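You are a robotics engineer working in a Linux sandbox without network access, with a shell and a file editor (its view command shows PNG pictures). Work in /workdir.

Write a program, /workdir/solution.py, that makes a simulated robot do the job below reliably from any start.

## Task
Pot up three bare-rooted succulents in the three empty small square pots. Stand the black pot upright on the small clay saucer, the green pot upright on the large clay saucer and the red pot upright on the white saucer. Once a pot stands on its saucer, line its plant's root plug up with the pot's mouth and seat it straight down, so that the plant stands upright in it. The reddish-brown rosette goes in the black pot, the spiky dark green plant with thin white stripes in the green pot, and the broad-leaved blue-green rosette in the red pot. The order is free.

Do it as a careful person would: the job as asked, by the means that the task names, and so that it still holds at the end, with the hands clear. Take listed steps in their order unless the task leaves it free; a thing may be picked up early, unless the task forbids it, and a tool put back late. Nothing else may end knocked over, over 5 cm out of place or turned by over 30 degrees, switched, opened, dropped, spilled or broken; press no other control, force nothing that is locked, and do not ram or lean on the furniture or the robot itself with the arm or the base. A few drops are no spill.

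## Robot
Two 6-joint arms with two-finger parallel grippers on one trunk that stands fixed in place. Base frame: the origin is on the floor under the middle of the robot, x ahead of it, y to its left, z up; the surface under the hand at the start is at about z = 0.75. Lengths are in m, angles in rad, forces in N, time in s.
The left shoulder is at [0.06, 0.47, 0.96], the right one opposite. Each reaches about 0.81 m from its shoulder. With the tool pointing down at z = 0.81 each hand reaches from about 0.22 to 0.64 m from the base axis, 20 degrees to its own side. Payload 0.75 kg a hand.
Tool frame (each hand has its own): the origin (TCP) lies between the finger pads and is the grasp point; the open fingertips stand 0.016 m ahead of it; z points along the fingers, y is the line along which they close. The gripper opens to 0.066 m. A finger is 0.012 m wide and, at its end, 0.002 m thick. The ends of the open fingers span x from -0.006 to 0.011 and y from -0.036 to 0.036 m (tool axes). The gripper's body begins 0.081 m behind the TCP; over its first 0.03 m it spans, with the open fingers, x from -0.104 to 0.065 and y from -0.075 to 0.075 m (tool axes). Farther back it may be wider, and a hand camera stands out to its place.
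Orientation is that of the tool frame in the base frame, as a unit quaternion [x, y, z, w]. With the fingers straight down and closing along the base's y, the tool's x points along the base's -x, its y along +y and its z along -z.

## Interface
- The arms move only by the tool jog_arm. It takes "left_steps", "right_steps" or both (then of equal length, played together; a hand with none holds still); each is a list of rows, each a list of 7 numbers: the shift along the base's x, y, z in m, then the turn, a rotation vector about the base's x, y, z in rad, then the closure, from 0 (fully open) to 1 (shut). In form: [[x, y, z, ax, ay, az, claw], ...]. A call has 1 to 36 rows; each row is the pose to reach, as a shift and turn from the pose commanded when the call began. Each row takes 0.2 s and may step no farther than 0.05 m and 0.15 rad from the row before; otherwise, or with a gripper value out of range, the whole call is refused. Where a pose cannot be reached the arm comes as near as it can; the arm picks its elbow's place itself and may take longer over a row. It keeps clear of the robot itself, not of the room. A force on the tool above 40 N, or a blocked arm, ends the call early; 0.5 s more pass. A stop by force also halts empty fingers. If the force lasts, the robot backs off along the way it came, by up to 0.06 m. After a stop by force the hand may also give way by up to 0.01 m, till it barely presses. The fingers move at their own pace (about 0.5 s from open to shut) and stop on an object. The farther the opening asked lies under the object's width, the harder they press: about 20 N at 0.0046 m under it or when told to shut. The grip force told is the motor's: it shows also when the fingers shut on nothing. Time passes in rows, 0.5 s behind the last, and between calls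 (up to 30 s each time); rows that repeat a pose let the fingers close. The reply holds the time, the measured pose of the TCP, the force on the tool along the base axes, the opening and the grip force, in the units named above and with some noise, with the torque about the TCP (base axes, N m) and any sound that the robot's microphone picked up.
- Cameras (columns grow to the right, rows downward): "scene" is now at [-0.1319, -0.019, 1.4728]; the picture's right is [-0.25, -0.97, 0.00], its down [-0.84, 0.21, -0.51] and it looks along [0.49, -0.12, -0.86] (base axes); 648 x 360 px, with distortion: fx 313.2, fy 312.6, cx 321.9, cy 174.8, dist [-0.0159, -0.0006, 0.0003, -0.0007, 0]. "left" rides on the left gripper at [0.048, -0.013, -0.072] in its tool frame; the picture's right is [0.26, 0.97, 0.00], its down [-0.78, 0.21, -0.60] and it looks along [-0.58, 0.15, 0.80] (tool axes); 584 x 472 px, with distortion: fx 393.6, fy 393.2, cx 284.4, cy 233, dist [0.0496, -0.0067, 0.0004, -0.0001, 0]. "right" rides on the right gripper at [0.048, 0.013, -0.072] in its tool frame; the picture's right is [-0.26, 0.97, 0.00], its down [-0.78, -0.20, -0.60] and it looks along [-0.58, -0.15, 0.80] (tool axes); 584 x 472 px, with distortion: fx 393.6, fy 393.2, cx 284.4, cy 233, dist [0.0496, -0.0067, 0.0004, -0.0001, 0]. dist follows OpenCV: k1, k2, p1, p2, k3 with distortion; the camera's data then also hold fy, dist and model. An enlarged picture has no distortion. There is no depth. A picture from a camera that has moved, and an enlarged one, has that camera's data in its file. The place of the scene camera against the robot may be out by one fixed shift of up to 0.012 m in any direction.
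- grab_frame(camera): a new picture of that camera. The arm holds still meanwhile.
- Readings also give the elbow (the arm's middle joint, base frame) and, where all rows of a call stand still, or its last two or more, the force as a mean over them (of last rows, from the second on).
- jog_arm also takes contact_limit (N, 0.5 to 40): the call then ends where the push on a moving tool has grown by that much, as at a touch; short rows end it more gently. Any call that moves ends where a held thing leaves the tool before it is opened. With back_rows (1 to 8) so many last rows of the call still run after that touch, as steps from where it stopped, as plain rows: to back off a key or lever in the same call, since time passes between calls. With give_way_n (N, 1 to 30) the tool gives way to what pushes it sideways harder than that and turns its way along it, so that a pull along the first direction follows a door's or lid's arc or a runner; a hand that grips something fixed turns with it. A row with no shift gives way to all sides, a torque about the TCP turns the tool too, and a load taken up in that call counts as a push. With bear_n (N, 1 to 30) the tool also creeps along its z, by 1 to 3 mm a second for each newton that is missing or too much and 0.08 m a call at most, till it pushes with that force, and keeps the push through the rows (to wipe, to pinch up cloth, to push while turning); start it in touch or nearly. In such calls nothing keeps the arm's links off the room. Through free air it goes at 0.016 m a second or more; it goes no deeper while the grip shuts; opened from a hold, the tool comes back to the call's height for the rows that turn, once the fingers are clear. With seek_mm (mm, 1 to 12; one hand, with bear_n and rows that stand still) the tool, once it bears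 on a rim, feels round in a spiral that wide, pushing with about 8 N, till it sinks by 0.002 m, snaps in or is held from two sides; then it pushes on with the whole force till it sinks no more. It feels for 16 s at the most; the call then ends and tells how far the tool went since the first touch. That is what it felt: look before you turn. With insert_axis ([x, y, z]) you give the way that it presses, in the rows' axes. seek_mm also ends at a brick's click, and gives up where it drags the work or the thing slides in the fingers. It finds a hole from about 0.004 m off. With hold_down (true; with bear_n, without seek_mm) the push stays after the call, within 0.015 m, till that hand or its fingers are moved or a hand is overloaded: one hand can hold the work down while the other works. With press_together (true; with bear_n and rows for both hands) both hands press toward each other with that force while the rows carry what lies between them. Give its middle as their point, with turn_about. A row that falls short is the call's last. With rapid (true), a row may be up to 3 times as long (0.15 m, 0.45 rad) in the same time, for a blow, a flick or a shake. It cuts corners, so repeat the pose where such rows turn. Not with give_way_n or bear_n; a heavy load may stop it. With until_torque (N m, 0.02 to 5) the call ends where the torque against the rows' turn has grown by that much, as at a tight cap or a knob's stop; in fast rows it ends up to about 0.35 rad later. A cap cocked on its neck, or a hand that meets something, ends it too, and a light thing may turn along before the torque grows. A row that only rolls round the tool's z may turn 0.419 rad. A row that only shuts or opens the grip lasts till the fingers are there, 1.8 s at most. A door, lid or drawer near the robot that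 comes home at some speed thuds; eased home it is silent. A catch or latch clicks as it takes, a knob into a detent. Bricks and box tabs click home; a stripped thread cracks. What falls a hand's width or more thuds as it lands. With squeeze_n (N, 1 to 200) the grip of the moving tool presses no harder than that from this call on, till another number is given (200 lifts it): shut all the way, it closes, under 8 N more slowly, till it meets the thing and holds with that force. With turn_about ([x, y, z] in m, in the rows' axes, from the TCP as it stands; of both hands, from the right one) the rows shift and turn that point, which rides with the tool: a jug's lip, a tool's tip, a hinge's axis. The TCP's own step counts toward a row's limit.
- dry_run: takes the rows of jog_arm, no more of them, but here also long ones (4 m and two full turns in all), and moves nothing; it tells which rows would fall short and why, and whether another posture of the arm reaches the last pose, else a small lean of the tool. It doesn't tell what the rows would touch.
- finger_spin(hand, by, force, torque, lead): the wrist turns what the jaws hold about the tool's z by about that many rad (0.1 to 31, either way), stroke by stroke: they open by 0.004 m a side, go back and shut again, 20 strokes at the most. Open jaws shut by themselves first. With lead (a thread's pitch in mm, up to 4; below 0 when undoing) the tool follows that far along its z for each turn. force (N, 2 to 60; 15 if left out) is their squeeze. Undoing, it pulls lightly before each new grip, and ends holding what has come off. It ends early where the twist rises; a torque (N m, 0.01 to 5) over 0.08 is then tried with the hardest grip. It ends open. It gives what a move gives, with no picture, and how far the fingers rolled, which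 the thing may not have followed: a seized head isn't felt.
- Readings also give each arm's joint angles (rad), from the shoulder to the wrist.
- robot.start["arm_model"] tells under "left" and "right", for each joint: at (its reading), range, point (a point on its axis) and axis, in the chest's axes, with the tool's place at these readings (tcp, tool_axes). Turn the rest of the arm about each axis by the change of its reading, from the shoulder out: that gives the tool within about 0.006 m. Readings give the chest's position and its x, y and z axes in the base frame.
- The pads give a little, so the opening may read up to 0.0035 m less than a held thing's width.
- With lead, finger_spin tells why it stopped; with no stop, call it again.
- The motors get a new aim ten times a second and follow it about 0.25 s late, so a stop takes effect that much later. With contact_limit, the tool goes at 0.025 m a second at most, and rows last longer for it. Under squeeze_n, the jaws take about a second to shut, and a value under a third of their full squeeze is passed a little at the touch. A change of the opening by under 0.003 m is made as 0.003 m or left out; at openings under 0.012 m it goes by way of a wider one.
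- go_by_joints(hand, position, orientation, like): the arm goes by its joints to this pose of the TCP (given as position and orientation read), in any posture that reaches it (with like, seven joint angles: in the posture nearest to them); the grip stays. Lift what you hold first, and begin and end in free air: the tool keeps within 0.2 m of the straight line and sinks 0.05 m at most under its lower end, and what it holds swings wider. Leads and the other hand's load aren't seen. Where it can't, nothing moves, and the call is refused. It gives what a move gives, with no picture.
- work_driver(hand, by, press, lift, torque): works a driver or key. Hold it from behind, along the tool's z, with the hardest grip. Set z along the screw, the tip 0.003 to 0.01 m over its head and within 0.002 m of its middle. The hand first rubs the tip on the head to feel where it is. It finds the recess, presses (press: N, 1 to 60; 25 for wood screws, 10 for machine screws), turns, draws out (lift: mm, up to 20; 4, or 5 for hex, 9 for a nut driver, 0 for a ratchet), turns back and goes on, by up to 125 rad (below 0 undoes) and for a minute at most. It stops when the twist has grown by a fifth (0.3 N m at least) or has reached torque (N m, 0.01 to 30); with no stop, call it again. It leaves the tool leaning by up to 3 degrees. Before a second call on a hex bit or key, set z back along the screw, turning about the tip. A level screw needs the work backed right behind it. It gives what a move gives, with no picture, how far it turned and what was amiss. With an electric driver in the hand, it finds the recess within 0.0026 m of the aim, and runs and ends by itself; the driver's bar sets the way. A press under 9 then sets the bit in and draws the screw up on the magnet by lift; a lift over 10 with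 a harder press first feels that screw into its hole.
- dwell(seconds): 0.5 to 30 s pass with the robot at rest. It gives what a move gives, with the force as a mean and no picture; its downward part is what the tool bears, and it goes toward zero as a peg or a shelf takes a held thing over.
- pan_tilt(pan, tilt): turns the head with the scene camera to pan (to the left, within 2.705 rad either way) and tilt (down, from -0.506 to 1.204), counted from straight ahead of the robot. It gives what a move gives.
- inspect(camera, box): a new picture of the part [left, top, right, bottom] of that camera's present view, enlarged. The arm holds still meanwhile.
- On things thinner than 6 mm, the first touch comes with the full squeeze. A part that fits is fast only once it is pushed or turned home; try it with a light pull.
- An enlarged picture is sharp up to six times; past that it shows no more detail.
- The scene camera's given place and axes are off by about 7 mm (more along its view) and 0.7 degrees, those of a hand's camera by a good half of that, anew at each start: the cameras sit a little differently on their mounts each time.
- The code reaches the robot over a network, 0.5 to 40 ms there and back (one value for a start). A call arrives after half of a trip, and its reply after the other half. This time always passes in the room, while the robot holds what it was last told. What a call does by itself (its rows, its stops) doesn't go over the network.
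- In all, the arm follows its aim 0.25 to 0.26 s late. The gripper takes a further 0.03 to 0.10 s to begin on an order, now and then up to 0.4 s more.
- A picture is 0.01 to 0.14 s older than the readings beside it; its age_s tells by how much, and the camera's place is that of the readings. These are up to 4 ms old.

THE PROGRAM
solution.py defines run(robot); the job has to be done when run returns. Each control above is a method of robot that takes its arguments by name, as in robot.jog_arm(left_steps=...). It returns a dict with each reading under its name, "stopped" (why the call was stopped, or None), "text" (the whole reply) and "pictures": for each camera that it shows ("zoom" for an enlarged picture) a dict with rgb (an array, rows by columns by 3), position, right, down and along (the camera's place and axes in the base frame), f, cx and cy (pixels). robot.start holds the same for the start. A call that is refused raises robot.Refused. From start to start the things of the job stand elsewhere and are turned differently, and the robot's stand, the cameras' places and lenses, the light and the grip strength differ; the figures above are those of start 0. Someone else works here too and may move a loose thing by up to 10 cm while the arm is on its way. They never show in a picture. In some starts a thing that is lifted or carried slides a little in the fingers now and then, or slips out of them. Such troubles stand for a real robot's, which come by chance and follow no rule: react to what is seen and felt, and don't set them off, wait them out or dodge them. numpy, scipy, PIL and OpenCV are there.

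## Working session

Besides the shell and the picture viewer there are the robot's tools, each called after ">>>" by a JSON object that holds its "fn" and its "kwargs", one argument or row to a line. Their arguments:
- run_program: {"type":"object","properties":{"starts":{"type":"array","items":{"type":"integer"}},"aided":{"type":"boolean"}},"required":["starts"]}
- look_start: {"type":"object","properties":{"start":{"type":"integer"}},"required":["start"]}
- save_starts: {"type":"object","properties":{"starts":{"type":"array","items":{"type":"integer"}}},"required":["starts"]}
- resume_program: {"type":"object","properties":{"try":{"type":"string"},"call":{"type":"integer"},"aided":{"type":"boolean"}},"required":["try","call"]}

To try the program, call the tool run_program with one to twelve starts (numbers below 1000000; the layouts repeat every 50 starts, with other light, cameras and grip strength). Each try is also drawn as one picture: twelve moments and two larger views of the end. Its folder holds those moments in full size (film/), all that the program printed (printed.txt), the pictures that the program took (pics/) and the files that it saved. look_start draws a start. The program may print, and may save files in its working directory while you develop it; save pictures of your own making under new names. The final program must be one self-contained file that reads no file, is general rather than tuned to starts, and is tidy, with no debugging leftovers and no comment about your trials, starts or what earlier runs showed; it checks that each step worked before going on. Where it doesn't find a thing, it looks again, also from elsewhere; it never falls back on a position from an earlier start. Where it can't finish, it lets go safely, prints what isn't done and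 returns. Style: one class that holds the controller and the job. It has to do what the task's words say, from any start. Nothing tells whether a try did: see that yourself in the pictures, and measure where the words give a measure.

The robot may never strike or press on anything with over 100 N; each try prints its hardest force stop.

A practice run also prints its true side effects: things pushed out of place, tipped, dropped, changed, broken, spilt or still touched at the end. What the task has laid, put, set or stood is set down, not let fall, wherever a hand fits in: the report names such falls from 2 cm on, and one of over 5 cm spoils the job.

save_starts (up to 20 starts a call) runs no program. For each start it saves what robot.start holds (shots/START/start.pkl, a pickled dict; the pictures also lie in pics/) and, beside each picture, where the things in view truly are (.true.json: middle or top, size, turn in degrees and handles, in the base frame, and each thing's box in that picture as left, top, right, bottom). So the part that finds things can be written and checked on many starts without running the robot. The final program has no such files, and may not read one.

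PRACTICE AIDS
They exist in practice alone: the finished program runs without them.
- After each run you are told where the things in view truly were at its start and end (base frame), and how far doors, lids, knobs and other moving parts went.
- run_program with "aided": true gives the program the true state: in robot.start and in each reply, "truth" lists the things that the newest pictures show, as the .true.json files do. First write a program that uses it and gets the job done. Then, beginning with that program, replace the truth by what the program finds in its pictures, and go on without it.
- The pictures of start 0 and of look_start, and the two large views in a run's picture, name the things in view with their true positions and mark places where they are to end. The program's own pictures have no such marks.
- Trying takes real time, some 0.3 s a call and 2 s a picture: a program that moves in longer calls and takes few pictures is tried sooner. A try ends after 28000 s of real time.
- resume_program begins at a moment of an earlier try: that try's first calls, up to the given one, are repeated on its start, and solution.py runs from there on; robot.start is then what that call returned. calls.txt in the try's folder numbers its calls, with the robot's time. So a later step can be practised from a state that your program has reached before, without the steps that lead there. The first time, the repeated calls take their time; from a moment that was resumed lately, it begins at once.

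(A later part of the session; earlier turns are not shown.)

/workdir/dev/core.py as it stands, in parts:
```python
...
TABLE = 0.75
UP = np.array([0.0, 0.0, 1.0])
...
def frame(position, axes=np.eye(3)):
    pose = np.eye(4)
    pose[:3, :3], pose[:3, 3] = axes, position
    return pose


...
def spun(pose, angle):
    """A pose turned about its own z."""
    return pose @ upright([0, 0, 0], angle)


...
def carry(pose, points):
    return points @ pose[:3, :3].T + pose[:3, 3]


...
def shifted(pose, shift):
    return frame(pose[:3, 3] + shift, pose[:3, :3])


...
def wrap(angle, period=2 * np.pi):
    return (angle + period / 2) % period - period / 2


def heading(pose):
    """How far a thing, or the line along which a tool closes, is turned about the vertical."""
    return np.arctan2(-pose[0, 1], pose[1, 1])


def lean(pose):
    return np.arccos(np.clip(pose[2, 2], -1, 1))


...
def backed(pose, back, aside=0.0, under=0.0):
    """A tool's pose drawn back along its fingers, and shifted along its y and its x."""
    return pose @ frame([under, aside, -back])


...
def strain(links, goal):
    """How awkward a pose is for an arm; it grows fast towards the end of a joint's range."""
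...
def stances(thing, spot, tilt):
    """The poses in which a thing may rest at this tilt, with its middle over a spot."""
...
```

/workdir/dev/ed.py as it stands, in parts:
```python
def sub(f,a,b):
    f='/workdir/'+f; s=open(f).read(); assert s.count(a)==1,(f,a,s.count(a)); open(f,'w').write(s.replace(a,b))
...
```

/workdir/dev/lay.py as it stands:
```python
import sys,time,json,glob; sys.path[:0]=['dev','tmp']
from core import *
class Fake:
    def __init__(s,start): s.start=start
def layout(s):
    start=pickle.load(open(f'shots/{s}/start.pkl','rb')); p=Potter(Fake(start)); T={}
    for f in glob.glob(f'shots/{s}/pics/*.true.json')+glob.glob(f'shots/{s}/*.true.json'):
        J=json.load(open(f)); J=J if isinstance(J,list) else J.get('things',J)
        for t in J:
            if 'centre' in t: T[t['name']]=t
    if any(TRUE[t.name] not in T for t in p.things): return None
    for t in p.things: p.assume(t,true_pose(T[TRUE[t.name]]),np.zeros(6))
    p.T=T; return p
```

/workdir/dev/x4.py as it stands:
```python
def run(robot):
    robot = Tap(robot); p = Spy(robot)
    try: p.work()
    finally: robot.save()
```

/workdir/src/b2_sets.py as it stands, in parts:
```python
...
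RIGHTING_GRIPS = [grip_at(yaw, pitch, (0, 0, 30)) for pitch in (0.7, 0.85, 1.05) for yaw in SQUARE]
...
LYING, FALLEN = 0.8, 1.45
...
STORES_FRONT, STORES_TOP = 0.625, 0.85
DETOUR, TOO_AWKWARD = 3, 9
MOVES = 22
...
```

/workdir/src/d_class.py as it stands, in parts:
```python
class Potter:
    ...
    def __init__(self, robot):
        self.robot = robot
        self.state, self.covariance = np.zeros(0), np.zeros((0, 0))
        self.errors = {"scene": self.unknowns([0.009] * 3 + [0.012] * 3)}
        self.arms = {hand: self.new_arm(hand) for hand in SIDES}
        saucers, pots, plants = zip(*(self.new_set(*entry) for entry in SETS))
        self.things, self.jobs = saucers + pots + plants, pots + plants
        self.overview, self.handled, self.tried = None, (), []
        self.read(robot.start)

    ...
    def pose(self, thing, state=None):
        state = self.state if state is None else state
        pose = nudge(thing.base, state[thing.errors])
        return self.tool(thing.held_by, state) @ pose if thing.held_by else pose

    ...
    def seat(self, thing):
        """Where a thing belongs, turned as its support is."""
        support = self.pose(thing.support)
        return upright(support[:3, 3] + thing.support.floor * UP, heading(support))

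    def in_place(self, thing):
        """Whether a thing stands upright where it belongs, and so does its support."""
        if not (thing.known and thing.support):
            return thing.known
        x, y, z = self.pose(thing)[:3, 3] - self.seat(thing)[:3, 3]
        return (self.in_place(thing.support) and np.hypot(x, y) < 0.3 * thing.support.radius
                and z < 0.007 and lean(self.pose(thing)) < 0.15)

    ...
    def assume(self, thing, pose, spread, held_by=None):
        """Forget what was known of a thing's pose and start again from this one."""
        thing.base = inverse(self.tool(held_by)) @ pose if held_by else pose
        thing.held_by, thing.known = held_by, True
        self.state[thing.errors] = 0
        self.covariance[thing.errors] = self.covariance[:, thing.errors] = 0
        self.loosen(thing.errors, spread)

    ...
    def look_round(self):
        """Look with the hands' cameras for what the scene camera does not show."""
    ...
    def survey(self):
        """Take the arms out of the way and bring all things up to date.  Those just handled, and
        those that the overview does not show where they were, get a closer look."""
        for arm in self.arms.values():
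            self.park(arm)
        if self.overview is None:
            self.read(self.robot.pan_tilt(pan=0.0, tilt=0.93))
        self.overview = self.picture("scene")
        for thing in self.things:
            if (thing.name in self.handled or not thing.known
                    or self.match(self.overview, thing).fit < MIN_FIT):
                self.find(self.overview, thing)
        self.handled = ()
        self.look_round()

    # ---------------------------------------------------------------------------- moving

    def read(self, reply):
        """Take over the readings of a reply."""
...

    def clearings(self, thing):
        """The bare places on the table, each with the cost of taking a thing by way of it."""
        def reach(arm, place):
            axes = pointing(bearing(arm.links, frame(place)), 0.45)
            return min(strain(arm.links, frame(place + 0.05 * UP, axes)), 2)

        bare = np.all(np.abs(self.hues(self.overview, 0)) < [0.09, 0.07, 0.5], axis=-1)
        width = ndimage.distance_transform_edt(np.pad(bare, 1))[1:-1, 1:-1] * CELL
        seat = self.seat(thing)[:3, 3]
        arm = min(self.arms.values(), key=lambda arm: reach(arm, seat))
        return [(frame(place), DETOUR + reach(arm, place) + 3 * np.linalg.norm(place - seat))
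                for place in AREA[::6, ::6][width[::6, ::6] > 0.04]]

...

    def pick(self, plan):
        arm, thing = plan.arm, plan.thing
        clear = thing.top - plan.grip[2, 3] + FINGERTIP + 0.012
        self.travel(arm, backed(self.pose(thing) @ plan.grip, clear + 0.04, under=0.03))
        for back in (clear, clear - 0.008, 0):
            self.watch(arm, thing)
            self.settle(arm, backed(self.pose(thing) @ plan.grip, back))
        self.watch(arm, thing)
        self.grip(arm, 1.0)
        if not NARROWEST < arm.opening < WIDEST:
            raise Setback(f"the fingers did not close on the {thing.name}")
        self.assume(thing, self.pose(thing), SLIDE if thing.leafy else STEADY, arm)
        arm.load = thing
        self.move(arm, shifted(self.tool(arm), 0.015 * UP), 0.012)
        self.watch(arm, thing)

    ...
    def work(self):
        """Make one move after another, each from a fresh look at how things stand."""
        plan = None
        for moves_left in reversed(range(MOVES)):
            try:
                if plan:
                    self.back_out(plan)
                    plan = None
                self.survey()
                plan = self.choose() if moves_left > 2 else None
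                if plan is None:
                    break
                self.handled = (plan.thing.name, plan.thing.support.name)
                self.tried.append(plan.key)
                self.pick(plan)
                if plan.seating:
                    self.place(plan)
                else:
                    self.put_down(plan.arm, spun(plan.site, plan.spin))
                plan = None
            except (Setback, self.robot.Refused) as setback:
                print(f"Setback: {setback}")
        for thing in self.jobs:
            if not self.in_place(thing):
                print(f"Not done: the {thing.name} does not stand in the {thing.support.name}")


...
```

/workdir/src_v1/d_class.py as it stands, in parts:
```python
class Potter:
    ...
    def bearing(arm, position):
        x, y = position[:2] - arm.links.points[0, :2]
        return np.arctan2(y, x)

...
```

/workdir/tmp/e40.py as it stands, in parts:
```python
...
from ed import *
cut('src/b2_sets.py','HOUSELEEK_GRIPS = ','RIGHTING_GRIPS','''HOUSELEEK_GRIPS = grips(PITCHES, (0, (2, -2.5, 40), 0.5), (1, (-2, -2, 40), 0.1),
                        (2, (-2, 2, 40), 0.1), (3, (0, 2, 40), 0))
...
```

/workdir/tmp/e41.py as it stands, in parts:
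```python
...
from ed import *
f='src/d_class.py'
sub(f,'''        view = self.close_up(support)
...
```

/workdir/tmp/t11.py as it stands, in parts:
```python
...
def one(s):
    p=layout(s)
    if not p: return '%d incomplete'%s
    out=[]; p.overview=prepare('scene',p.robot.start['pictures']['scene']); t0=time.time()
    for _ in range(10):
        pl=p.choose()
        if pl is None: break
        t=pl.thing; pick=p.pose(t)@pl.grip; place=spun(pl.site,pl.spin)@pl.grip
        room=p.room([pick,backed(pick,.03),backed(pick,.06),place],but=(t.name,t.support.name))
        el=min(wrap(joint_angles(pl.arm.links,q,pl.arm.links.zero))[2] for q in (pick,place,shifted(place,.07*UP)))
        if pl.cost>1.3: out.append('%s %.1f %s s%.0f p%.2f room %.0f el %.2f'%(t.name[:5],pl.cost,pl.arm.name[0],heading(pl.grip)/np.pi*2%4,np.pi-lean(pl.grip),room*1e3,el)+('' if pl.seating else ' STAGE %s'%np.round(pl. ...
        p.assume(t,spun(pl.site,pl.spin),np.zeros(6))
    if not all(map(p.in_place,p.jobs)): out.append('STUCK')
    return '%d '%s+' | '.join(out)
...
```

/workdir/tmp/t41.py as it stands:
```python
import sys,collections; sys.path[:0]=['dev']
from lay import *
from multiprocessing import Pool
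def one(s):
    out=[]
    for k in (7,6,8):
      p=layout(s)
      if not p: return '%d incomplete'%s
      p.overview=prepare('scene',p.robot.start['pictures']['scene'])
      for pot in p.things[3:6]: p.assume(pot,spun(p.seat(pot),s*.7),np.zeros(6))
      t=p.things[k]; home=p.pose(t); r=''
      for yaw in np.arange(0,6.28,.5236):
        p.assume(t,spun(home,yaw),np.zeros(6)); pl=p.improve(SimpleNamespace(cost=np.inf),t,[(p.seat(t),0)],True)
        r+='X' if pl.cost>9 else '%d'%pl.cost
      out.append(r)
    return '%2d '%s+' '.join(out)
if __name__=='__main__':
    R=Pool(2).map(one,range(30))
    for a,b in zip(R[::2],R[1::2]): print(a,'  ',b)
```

View /workdir/tmp/bare.png

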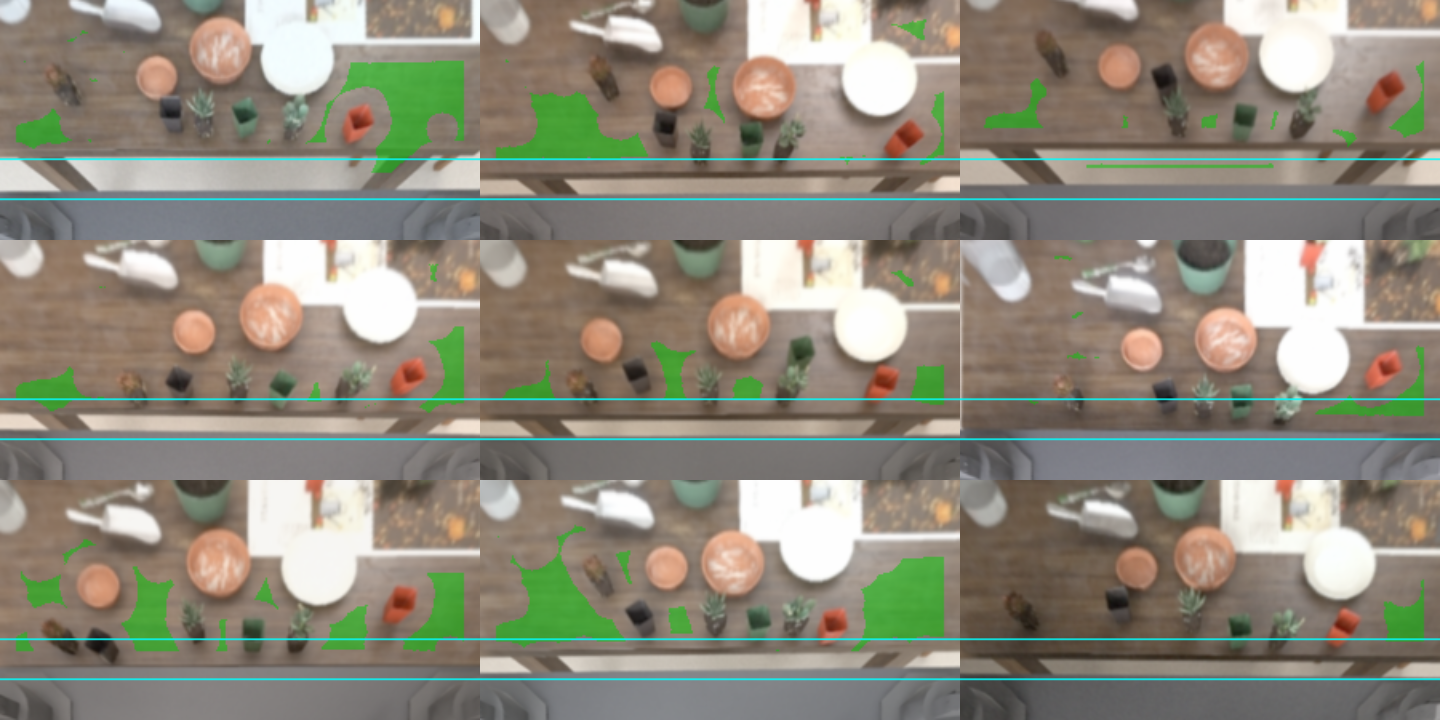

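```bash
cd /workdir; export OMP_NUM_THREADS=1; cp -r src src_v5; python3 - <<'EOF'
import sys; sys.path.insert(0,'dev')
from ed import *
f='src/d_class.py'
s=open(f).read()
a=s.index('    def clearings(self, thing):'); b=s.index('    def pick(self, plan):')
s=s[:a]+'''    def effort(self, arm, pose, approach, *but):
        """How awkward and how cramped it is for an arm to come to a pose."""
        cost = strain(arm.links, pose)
        if cost == np.inf:
            return cost
        room = self.room([backed(pose, back) for back in (0, 0.03, 0.06)], but=but)
        return cost + strain(arm.links, approach) + (3 / np.exp(room / 0.006) if room > 0 else np.inf)

    def taking(self, arm, thing, grip, origin):
        """The effort of gripping a thing that stands at an origin."""
        return self.effort(arm, origin @ grip, backed(origin @ grip, 0.11, under=0.03), thing.name)

    def setting(self, arm, thing, grip, site=None):
        """The effort of setting a thing on its seat, or else at a site, and the turn that it gets
        there: as far as shapes allow, the one that has the hand point away from its shoulder."""
        beneath = thing if site is not None else thing.support
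        site = self.seat(thing) if site is None else site
        spin = bearing(arm.links, site) - heading(site @ grip)
        if beneath.period:
            spin -= wrap(spin, beneath.period)
        place = spun(site, spin) @ grip
        return self.effort(arm, place, shifted(place, 0.07 * UP), thing.name, beneath.name), spin

    def clearings(self, thing):
        """Free sites on the table from which a thing can be taken to its seat, each with the cost
        of that, cheapest first.  None is nearer to the table's edge than a thing stood at first."""
        onward = sorted(((cost + self.setting(arm, thing, grip)[0], arm, grip)
                         for (grip, cost), arm in product(thing.grips, self.arms.values())),
                        key=lambda entry: entry[0])[:4:1 if thing.leafy else 4]
        taken = np.vstack([carry(self.pose(other), other.points)[:, :2] for other in self.things
                           if other.known and other is not thing])
        sites = []
        for spot in product(np.arange(self.front, 0.47, 0.04), np.arange(-0.4, 0.41, 0.04)):
            if np.hypot(*(taken - spot).T).min() > thing.radius + 0.02:
                for (cost, arm, grip), spin in product(onward, (-0.6, 0, 0.6)):
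                    site = frame([*spot, TABLE])
                    site = spun(site, bearing(arm.links, site) - heading(grip) + spin)
                    sites.append((site, DETOUR + cost + self.taking(arm, thing, grip, site)))
        return sorted(sites, key=lambda entry: entry[1])

    def improve(self, plan, thing, sites):
        """A plan, or a cheaper one that takes a thing to one of some sites, where None stands for
        its seat.  A plan has an arm, a grip, and the turn that the thing gets at the site."""
        origin = self.pose(thing)
        grips = RIGHTING_GRIPS if lean(origin) > LYING else thing.grips
        for (number, (grip, cost)), arm in product(enumerate(grips), self.arms.values()):
            key = (thing.name, arm.name, number)
            cost += 0.3 * self.tried.count(key)
            if cost < plan.cost:
                cost += self.taking(arm, thing, grip, origin)
            for site, onward in sites:
                if cost + onward >= plan.cost:
                    break
                effort, spin = self.setting(arm, thing, grip, site)
                if cost + effort + onward < plan.cost:
                    plan = SimpleNamespace(cost=cost + effort + onward, arm=arm, thing=thing,
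                                           grip=grip, key=key, origin=origin, site=site, spin=spin)
        return plan

    def choose(self):
        """The best next move, if there is one.  A thing that has fallen over, or that is hard to
        take straight to its seat, is first stood on a free site."""
        plan = SimpleNamespace(cost=TOO_AWKWARD)
        ready = [thing for thing in self.jobs
                 if thing.known and self.in_place(thing.support) and not self.in_place(thing)]
        for thing in ready:
            if lean(self.pose(thing)) < LYING:
                plan = self.improve(plan, thing, [(None, 0)])
        for thing in ready:
            if plan.cost > DETOUR:
                plan = self.improve(plan, thing, self.clearings(thing))
        return plan if plan.cost < TOO_AWKWARD else None

'''+s[b:]
open(f,'w').write(s)
sub(f,"if plan.seating:","if plan.site is None:")
sub(f,"self.overview, self.handled, self.tried = None, (), []","self.overview, self.front, self.handled, self.tried = None, None, (), []")
sub(f,"""        self.handled = ()
        self.look_round()
""","""        self.handled = ()
        self.look_round()
        self.front = self.front or min(
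            (self.pose(thing)[0, 3] for thing in self.things if thing.known), default=None)
""")
sub('src/b2_sets.py','DETOUR, TOO_AWKWARD = 3, 9','DETOUR, TOO_AWKWARD = 2, 9')
sub('dev/lay.py',"p.T=T; return p","p.front=min(p.pose(t)[0,3] for t in p.things); p.T=T; return p")
sub('tmp/t11.py',"place=spun(pl.site,pl.spin)@pl.grip","pl.seating=pl.site is None; pl.site=p.seat(t) if pl.seating else pl.site; place=spun(pl.site,pl.spin)@pl.grip")
sub('tmp/t11.py',"if not all(map","if time.time()-t0>8: out.append('%.0f s'%(time.time()-t0))\n    if not all(map")
sub('tmp/t41.py',"[(p.seat(t),0)],True)","[(None,0)])")
EOF
python3 dev/mk.py; time python3 tmp/t11.py
```

```text
8 spiky 1.5 r s1 p0.60 room 43 el 1.03
12 green 3.5 r s0 p0.25 room 39 el 1.23 STAGE [359. -80.] | spiky 1.6 l s3 p0.75 room 19 el 0.98
18 incomplete
19 green 1.4 r s1 p0.60 room 33 el 0.95 | spiky 1.4 l s2 p0.45 room 40 el 0.90
26 spiky 1.4 r s1 p0.60 room 42 el 1.10
29 incomplete
real	1m3.367s
user	2m3.328s
sys	0m0.611s
```

```bash
cd /workdir; export OMP_NUM_THREADS=1; sed -i 's/\[:4:1 if thing.leafy else 4\]/[:4]/' src/d_class.py; python3 dev/mk.py; cat > tmp/t45.py <<'EOF'
import sys,collections; sys.path[:0]=['dev']
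from lay import *
from multiprocessing import Pool
def one(s):
    out=[]; t0=time.time()
    for k in (4,7,6):
      p=layout(s)
      if not p: return '%d incomplete'%s
      for pot in p.things[3:6]:
          if k>5: p.assume(pot,spun(p.seat(pot),s*.7),np.zeros(6))
      t=p.things[k]; home=p.pose(t); r=''; sites=p.clearings(t)
      S=stances(t,home[:3,3],FALLEN); n=len(S)//16
      for y in range(0,16,2):
        p.assume(t,S[y*n+(s%n)],np.zeros(6)); pl=p.improve(SimpleNamespace(cost=TOO_AWKWARD),t,sites)
        r+='X' if pl.cost>=9 else '%d'%pl.cost
      out.append(r)
    return '%2d '%s+' '.join(out)+' %.0f s'%(time.time()-t0)
if __name__=='__main__':
    for r in Pool(2).imap(one,range(10)): print(r,flush=True)
EOF
timeout 550 python3 tmp/t45.py
```

```text
 0 XXXXXXXX 43343343 33323532 62 s
 1 XXX43XXX 5665X566 34343433 75 s
 2 7XXX4XX5 44443433 33223X32 91 s
 3 XXXXXX44 5X55X556 56555656 85 s
 4 XXXXXXXX 43443443 33323X43 45 s
 5 5XX536X5 6X666666 56555556 138 s
 6 XXXX4XXX 53343444 33333X33 66 s
 7 57X448X6 6776X677 56565656 107 s
 8 XXXX4XX7 5445444X 33333X33 62 s
 9 5XXX6XXX 5755X55X 34333433 72 s
```

```bash
cd /workdir; export OMP_NUM_THREADS=1; cat > tmp/t46.py <<'EOF'
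import sys,collections; sys.path[:0]=['dev']
from lay import *
for s in (0,4):
    p=layout(s); t=p.things[4]; home=p.pose(t); sites=p.clearings(t); print(len(sites),[('%.1f'%c,np.round(x[:2,3]*1e3)) for x,c in sites[:40:8]], home[:2,3]*1e3)
    print([(o.name,np.round(p.pose(o)[:2,3]*1e3)) for o in p.things])
    S=stances(t,home[:3,3],FALLEN); n=len(S)//16
    for y in range(0,16,2):
        p.assume(t,S[y*n],np.zeros(6)); o=p.pose(t); r=[]
        for (g,c),arm in product(RIGHTING_GRIPS,p.arms.values()):
            if (o@g)[2,2]<-.5: r.append('%s %.1f/%.0f'%(arm.name[0],strain(arm.links,o@g),1e3*p.room([backed(o@g,b) for b in (0,.03,.06)],but=[t.name])))
        print(y,np.round(o[:3,2],2),r)
EOF
python3 tmp/t46.py
```

```text
372 [('2.3', array([ 464., -240.])), ('2.3', array([ 464., -240.])), ('2.3', array([ 424., -240.])), ('2.4', array([ 384., -240.])), ('2.4', array([ 344., -280.]))] [324. -72.]
[('white saucer', array([ 482., -385.])), ('large clay saucer', array([ 458., -107.])), ('small clay saucer', array([467., 118.])), ('red pot', array([ 322., -431.])), ('green pot', array([324., -72.])), ('black pot', array([351., 126.])), ('blue-green rosette', array([ 309., -153.])), ('spiky plant', array([304.,  46.])), ('reddish rosette', array([470., 272.]))]
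0 [1.  0.  0.1] ['l inf/11', 'r 0.8/11', 'l inf/6', 'r 0.4/6', 'l inf/4', 'r 0.1/4']
2 [0.7 0.7 0.1] ['l 1.0/-8', 'r inf/-8', 'l 1.1/-0', 'r inf/-0', 'l 1.5/4', 'r 0.3/4']
4 [0.  1.  0.1] ['l 0.3/-24', 'r inf/-24', 'l 0.3/-23', 'r 1.1/-23', 'l 0.3/-19', 'r 0.2/-19']
6 [-0.7  0.7  0.1] ['l 0.6/-15', 'r 0.2/-15', 'l 0.3/-5', 'r 0.1/-5', 'l 0.3/3', 'r 0.1/3']
8 [-1.  -0.   0.1] ['l 0.5/-4', 'r 0.1/-4', 'l 0.6/-4', 'r 0.1/-4', 'l 0.9/-4', 'r 0.1/-4']
10 [-0.7 -0.7  0.1] ['l inf/-12', 'r inf/-12', 'l inf/-12', 'r inf/-12', 'l inf/1', 'r 0.5/1']
12 [ 0.  -1.   0.1] ['l inf/-24', 'r 0.6/-24', 'l inf/-23', 'r 0.3/-23', 'l inf/-12', 'r 0.2/-12']
14 [ 0.7 -0.7  0.1] ['l inf/-17', 'r 0.1/-17', 'l inf/-11', 'r 0.1/-11', 'l inf/-4', 'r 0.1/-4']
336 [('2.5', array([ 293., -120.])), ('2.8', array([ 293., -120.])), ('2.9', array([ 253., -320.])), ('2.9', array([ 253., -320.])), ('3.1', array([ 253., -360.]))] [ 272. -105.]
[('white saucer', array([ 395., -288.])), ('large clay saucer', array([433., -70.])), ('small clay saucer', array([412., 138.])), ('red pot', array([ 353., -452.])), ('green pot', array([ 272., -105.])), ('black pot', array([283.,  76.])), ('blue-green rosette', array([ 253., -211.])), ('spiky plant', array([269., -17.])), ('reddish rosette', array([286., 309.]))]
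0 [1.  0.  0.1] ['l inf/5', 'r 0.2/5', 'l inf/8', 'r 0.1/8', 'l inf/4', 'r 0.0/4']
2 [0.7 0.7 0.1] ['l 0.9/-14', 'r 0.7/-14', 'l 1.0/-12', 'r 0.2/-12', 'l inf/-12', 'r 0.1/-12']
4 [0.  1.  0.1] ['l 0.5/-17', 'r 0.5/-17', 'l 0.3/-24', 'r 0.2/-24', 'l 0.4/-19', 'r 0.1/-19']
6 [-0.7  0.7  0.1] ['l 0.4/-15', 'r 0.1/-15', 'l 0.3/-12', 'r 0.1/-12', 'l 0.3/-4', 'r 0.0/-4']
8 [-1.  -0.   0.1] ['l 1.5/5', 'r 0.1/5', 'l inf/2', 'r 0.1/2', 'l inf/-5', 'r 0.1/-5']
10 [-0.7 -0.7  0.1] ['l inf/-10', 'r inf/-10', 'l inf/1', 'r inf/1', 'l inf/3', 'r 0.7/3']
12 [ 0.  -1.   0.1] ['l inf/-22', 'r inf/-22', 'l inf/-22', 'r 0.5/-22', 'l inf/-10', 'r 0.3/-10']
14 [ 0.7 -0.7  0.1] ['l inf/-6', 'r 0.1/-6', 'l inf/1', 'r 0.0/1', 'l inf/10', 'r 0.1/10']
```

```bash
cd /workdir; python3 dev/mk.py dev/x4.py; cat dev/lg.py
```

```text
"""compact log: python3 dev/lg.py RUN first last [what]"""
import sys,re,glob
run=glob.glob('/workdir/runs/'+sys.argv[1])[0]; a,b=int(sys.argv[2]),int(sys.argv[3]); what=sys.argv[4] if len(sys.argv)>4 else 'mv'
S={'small clay saucer':'sS','large clay saucer':'lS','white saucer':'wS','black pot':'bP','green pot':'gP','red pot':'rP','reddish rosette':'HOU','spiky plant':'HAW','blue-green rosette':'ECH','fingers':'F'}
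last=None; out=''
for l in open(run+'/log.txt'):
    m=re.match(r'(\d+) ( *)(.*)',l)
    if not m: continue
    n,ind,t=int(m[1]),len(m[2]),m[3]
    if not a<=n<=b: continue
    for k,v in S.items(): t=t.replace(k,v)
    t=re.sub(r"\{'name': '[^']*', 'centre': (\[.*?\]), 'size': \[.*?\], 'yaw': (.*?), 'tilt': (.*?), 'foot_top_z': \[(.*?),.*",r"\1 yaw \2 tilt \3 foot \4",t); t=re.sub(' +',' ',t).replace('-0.0','0').replace('0.0 ','0 ').replace('|t0/0','').replace('[ ','[')
    if ind>=4:
        if 'v' not in what: continue
        cam,k,rest=t.split(' ',2); out+=('\n%d %s%s:'%(n,cam[0],'' if int(k)==n else k) if (cam,k)!=last else ';')+' '+rest; last=(cam,k)
    elif ind==2:
        if 'm' in what: out+='\n%d '%n+t.replace('move ','').replace('left','L').replace('right','R'); last=None
    else: out+='\n%d '%n+t; last=None
print(out)
```

>>> {"fn": "run_program", "kwargs": {
  "starts": [162],
  "aided": true
}}

```text
start 162: the program ran to its end; ended at 461 s after 269 calls; force stops 0; side effects: none; picture: runs/041_start162/film.png
truly, at the start (base frame, m): red houseleek nursery pot middle [0.383, 0.156, 0.779], turned 178.0 degrees; pot saucer top [0.489, 0.199, 0.758], turned 176.0 degrees; zebra haworthia nursery pot middle [0.374, -0.018, 0.779], turned 115.0 degrees; clay saucer top [0.551, 0.04, 0.758], turned 173.0 degrees; blue echeveria nursery pot middle [0.359, -0.289, 0.779], turned -72.0 degrees; saucer top [0.532, -0.149, 0.754], turned 179.0 degrees; red houseleek middle [0.448, 0.418, 0.793], turned -174.0 degrees; pot spare top [0.383, 0.156, 0.753], turned 178.0 degrees; zebra haworthia middle [0.372, 0.081, 0.803], turned 4.0 degrees; pot spare top [0.374, -0.018, 0.753], turned 115.0 degrees; blue echeveria middle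 [0.36, -0.131, 0.797], turned 174.0 degrees; plant saucer middle [0.489, 0.199, 0.76], turned 176.0 degrees; white saucer middle [0.532, -0.149, 0.761], turned 179.0 degrees; clay saucer middle [0.551, 0.04, 0.764], turned 173.0 degrees
truly, at the end (base frame, m): red houseleek nursery pot middle [0.483, 0.199, 0.787], turned -122.0 degrees; zebra haworthia nursery pot middle [0.55, 0.039, 0.787], turned 51.0 degrees; clay saucer top [0.551, 0.04, 0.758], turned 173.0 degrees; blue echeveria nursery pot middle [0.531, -0.146, 0.783], turned -147.0 degrees; saucer top [0.532, -0.149, 0.754], turned 179.0 degrees; red houseleek middle [0.482, 0.202, 0.804], turned 148.0 degrees; pot spare top [0.483, 0.199, 0.761], turned -122.0 degrees; zebra haworthia middle [0.552, 0.041, 0.814], turned 51.0 degrees; pot spare top [0.55, 0.039, 0.761], turned 51.0 degrees; blue echeveria middle [0.533, -0.143, 0.804], turned 123.0 degrees; pot red top [0.531, -0.146, 0.757], turned -147.0 degrees; plant saucer middle [0.489, 0.199, 0.76], turned 176.0 degrees; metal scoop middle [0.645, 0.3, 0.771], turned 82.0 degrees; watering jug middle [0.685, 0.585, 0.822], turned 110.0 degrees; white saucer middle [0.532, -0.149, 0.761], turned 179.0 degrees
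truly, parts that move: plant mister trigger turns from 0 (shut) to 20 (open) degrees: -0 at the start, -0 to -0 on the way, -0 at the end
```

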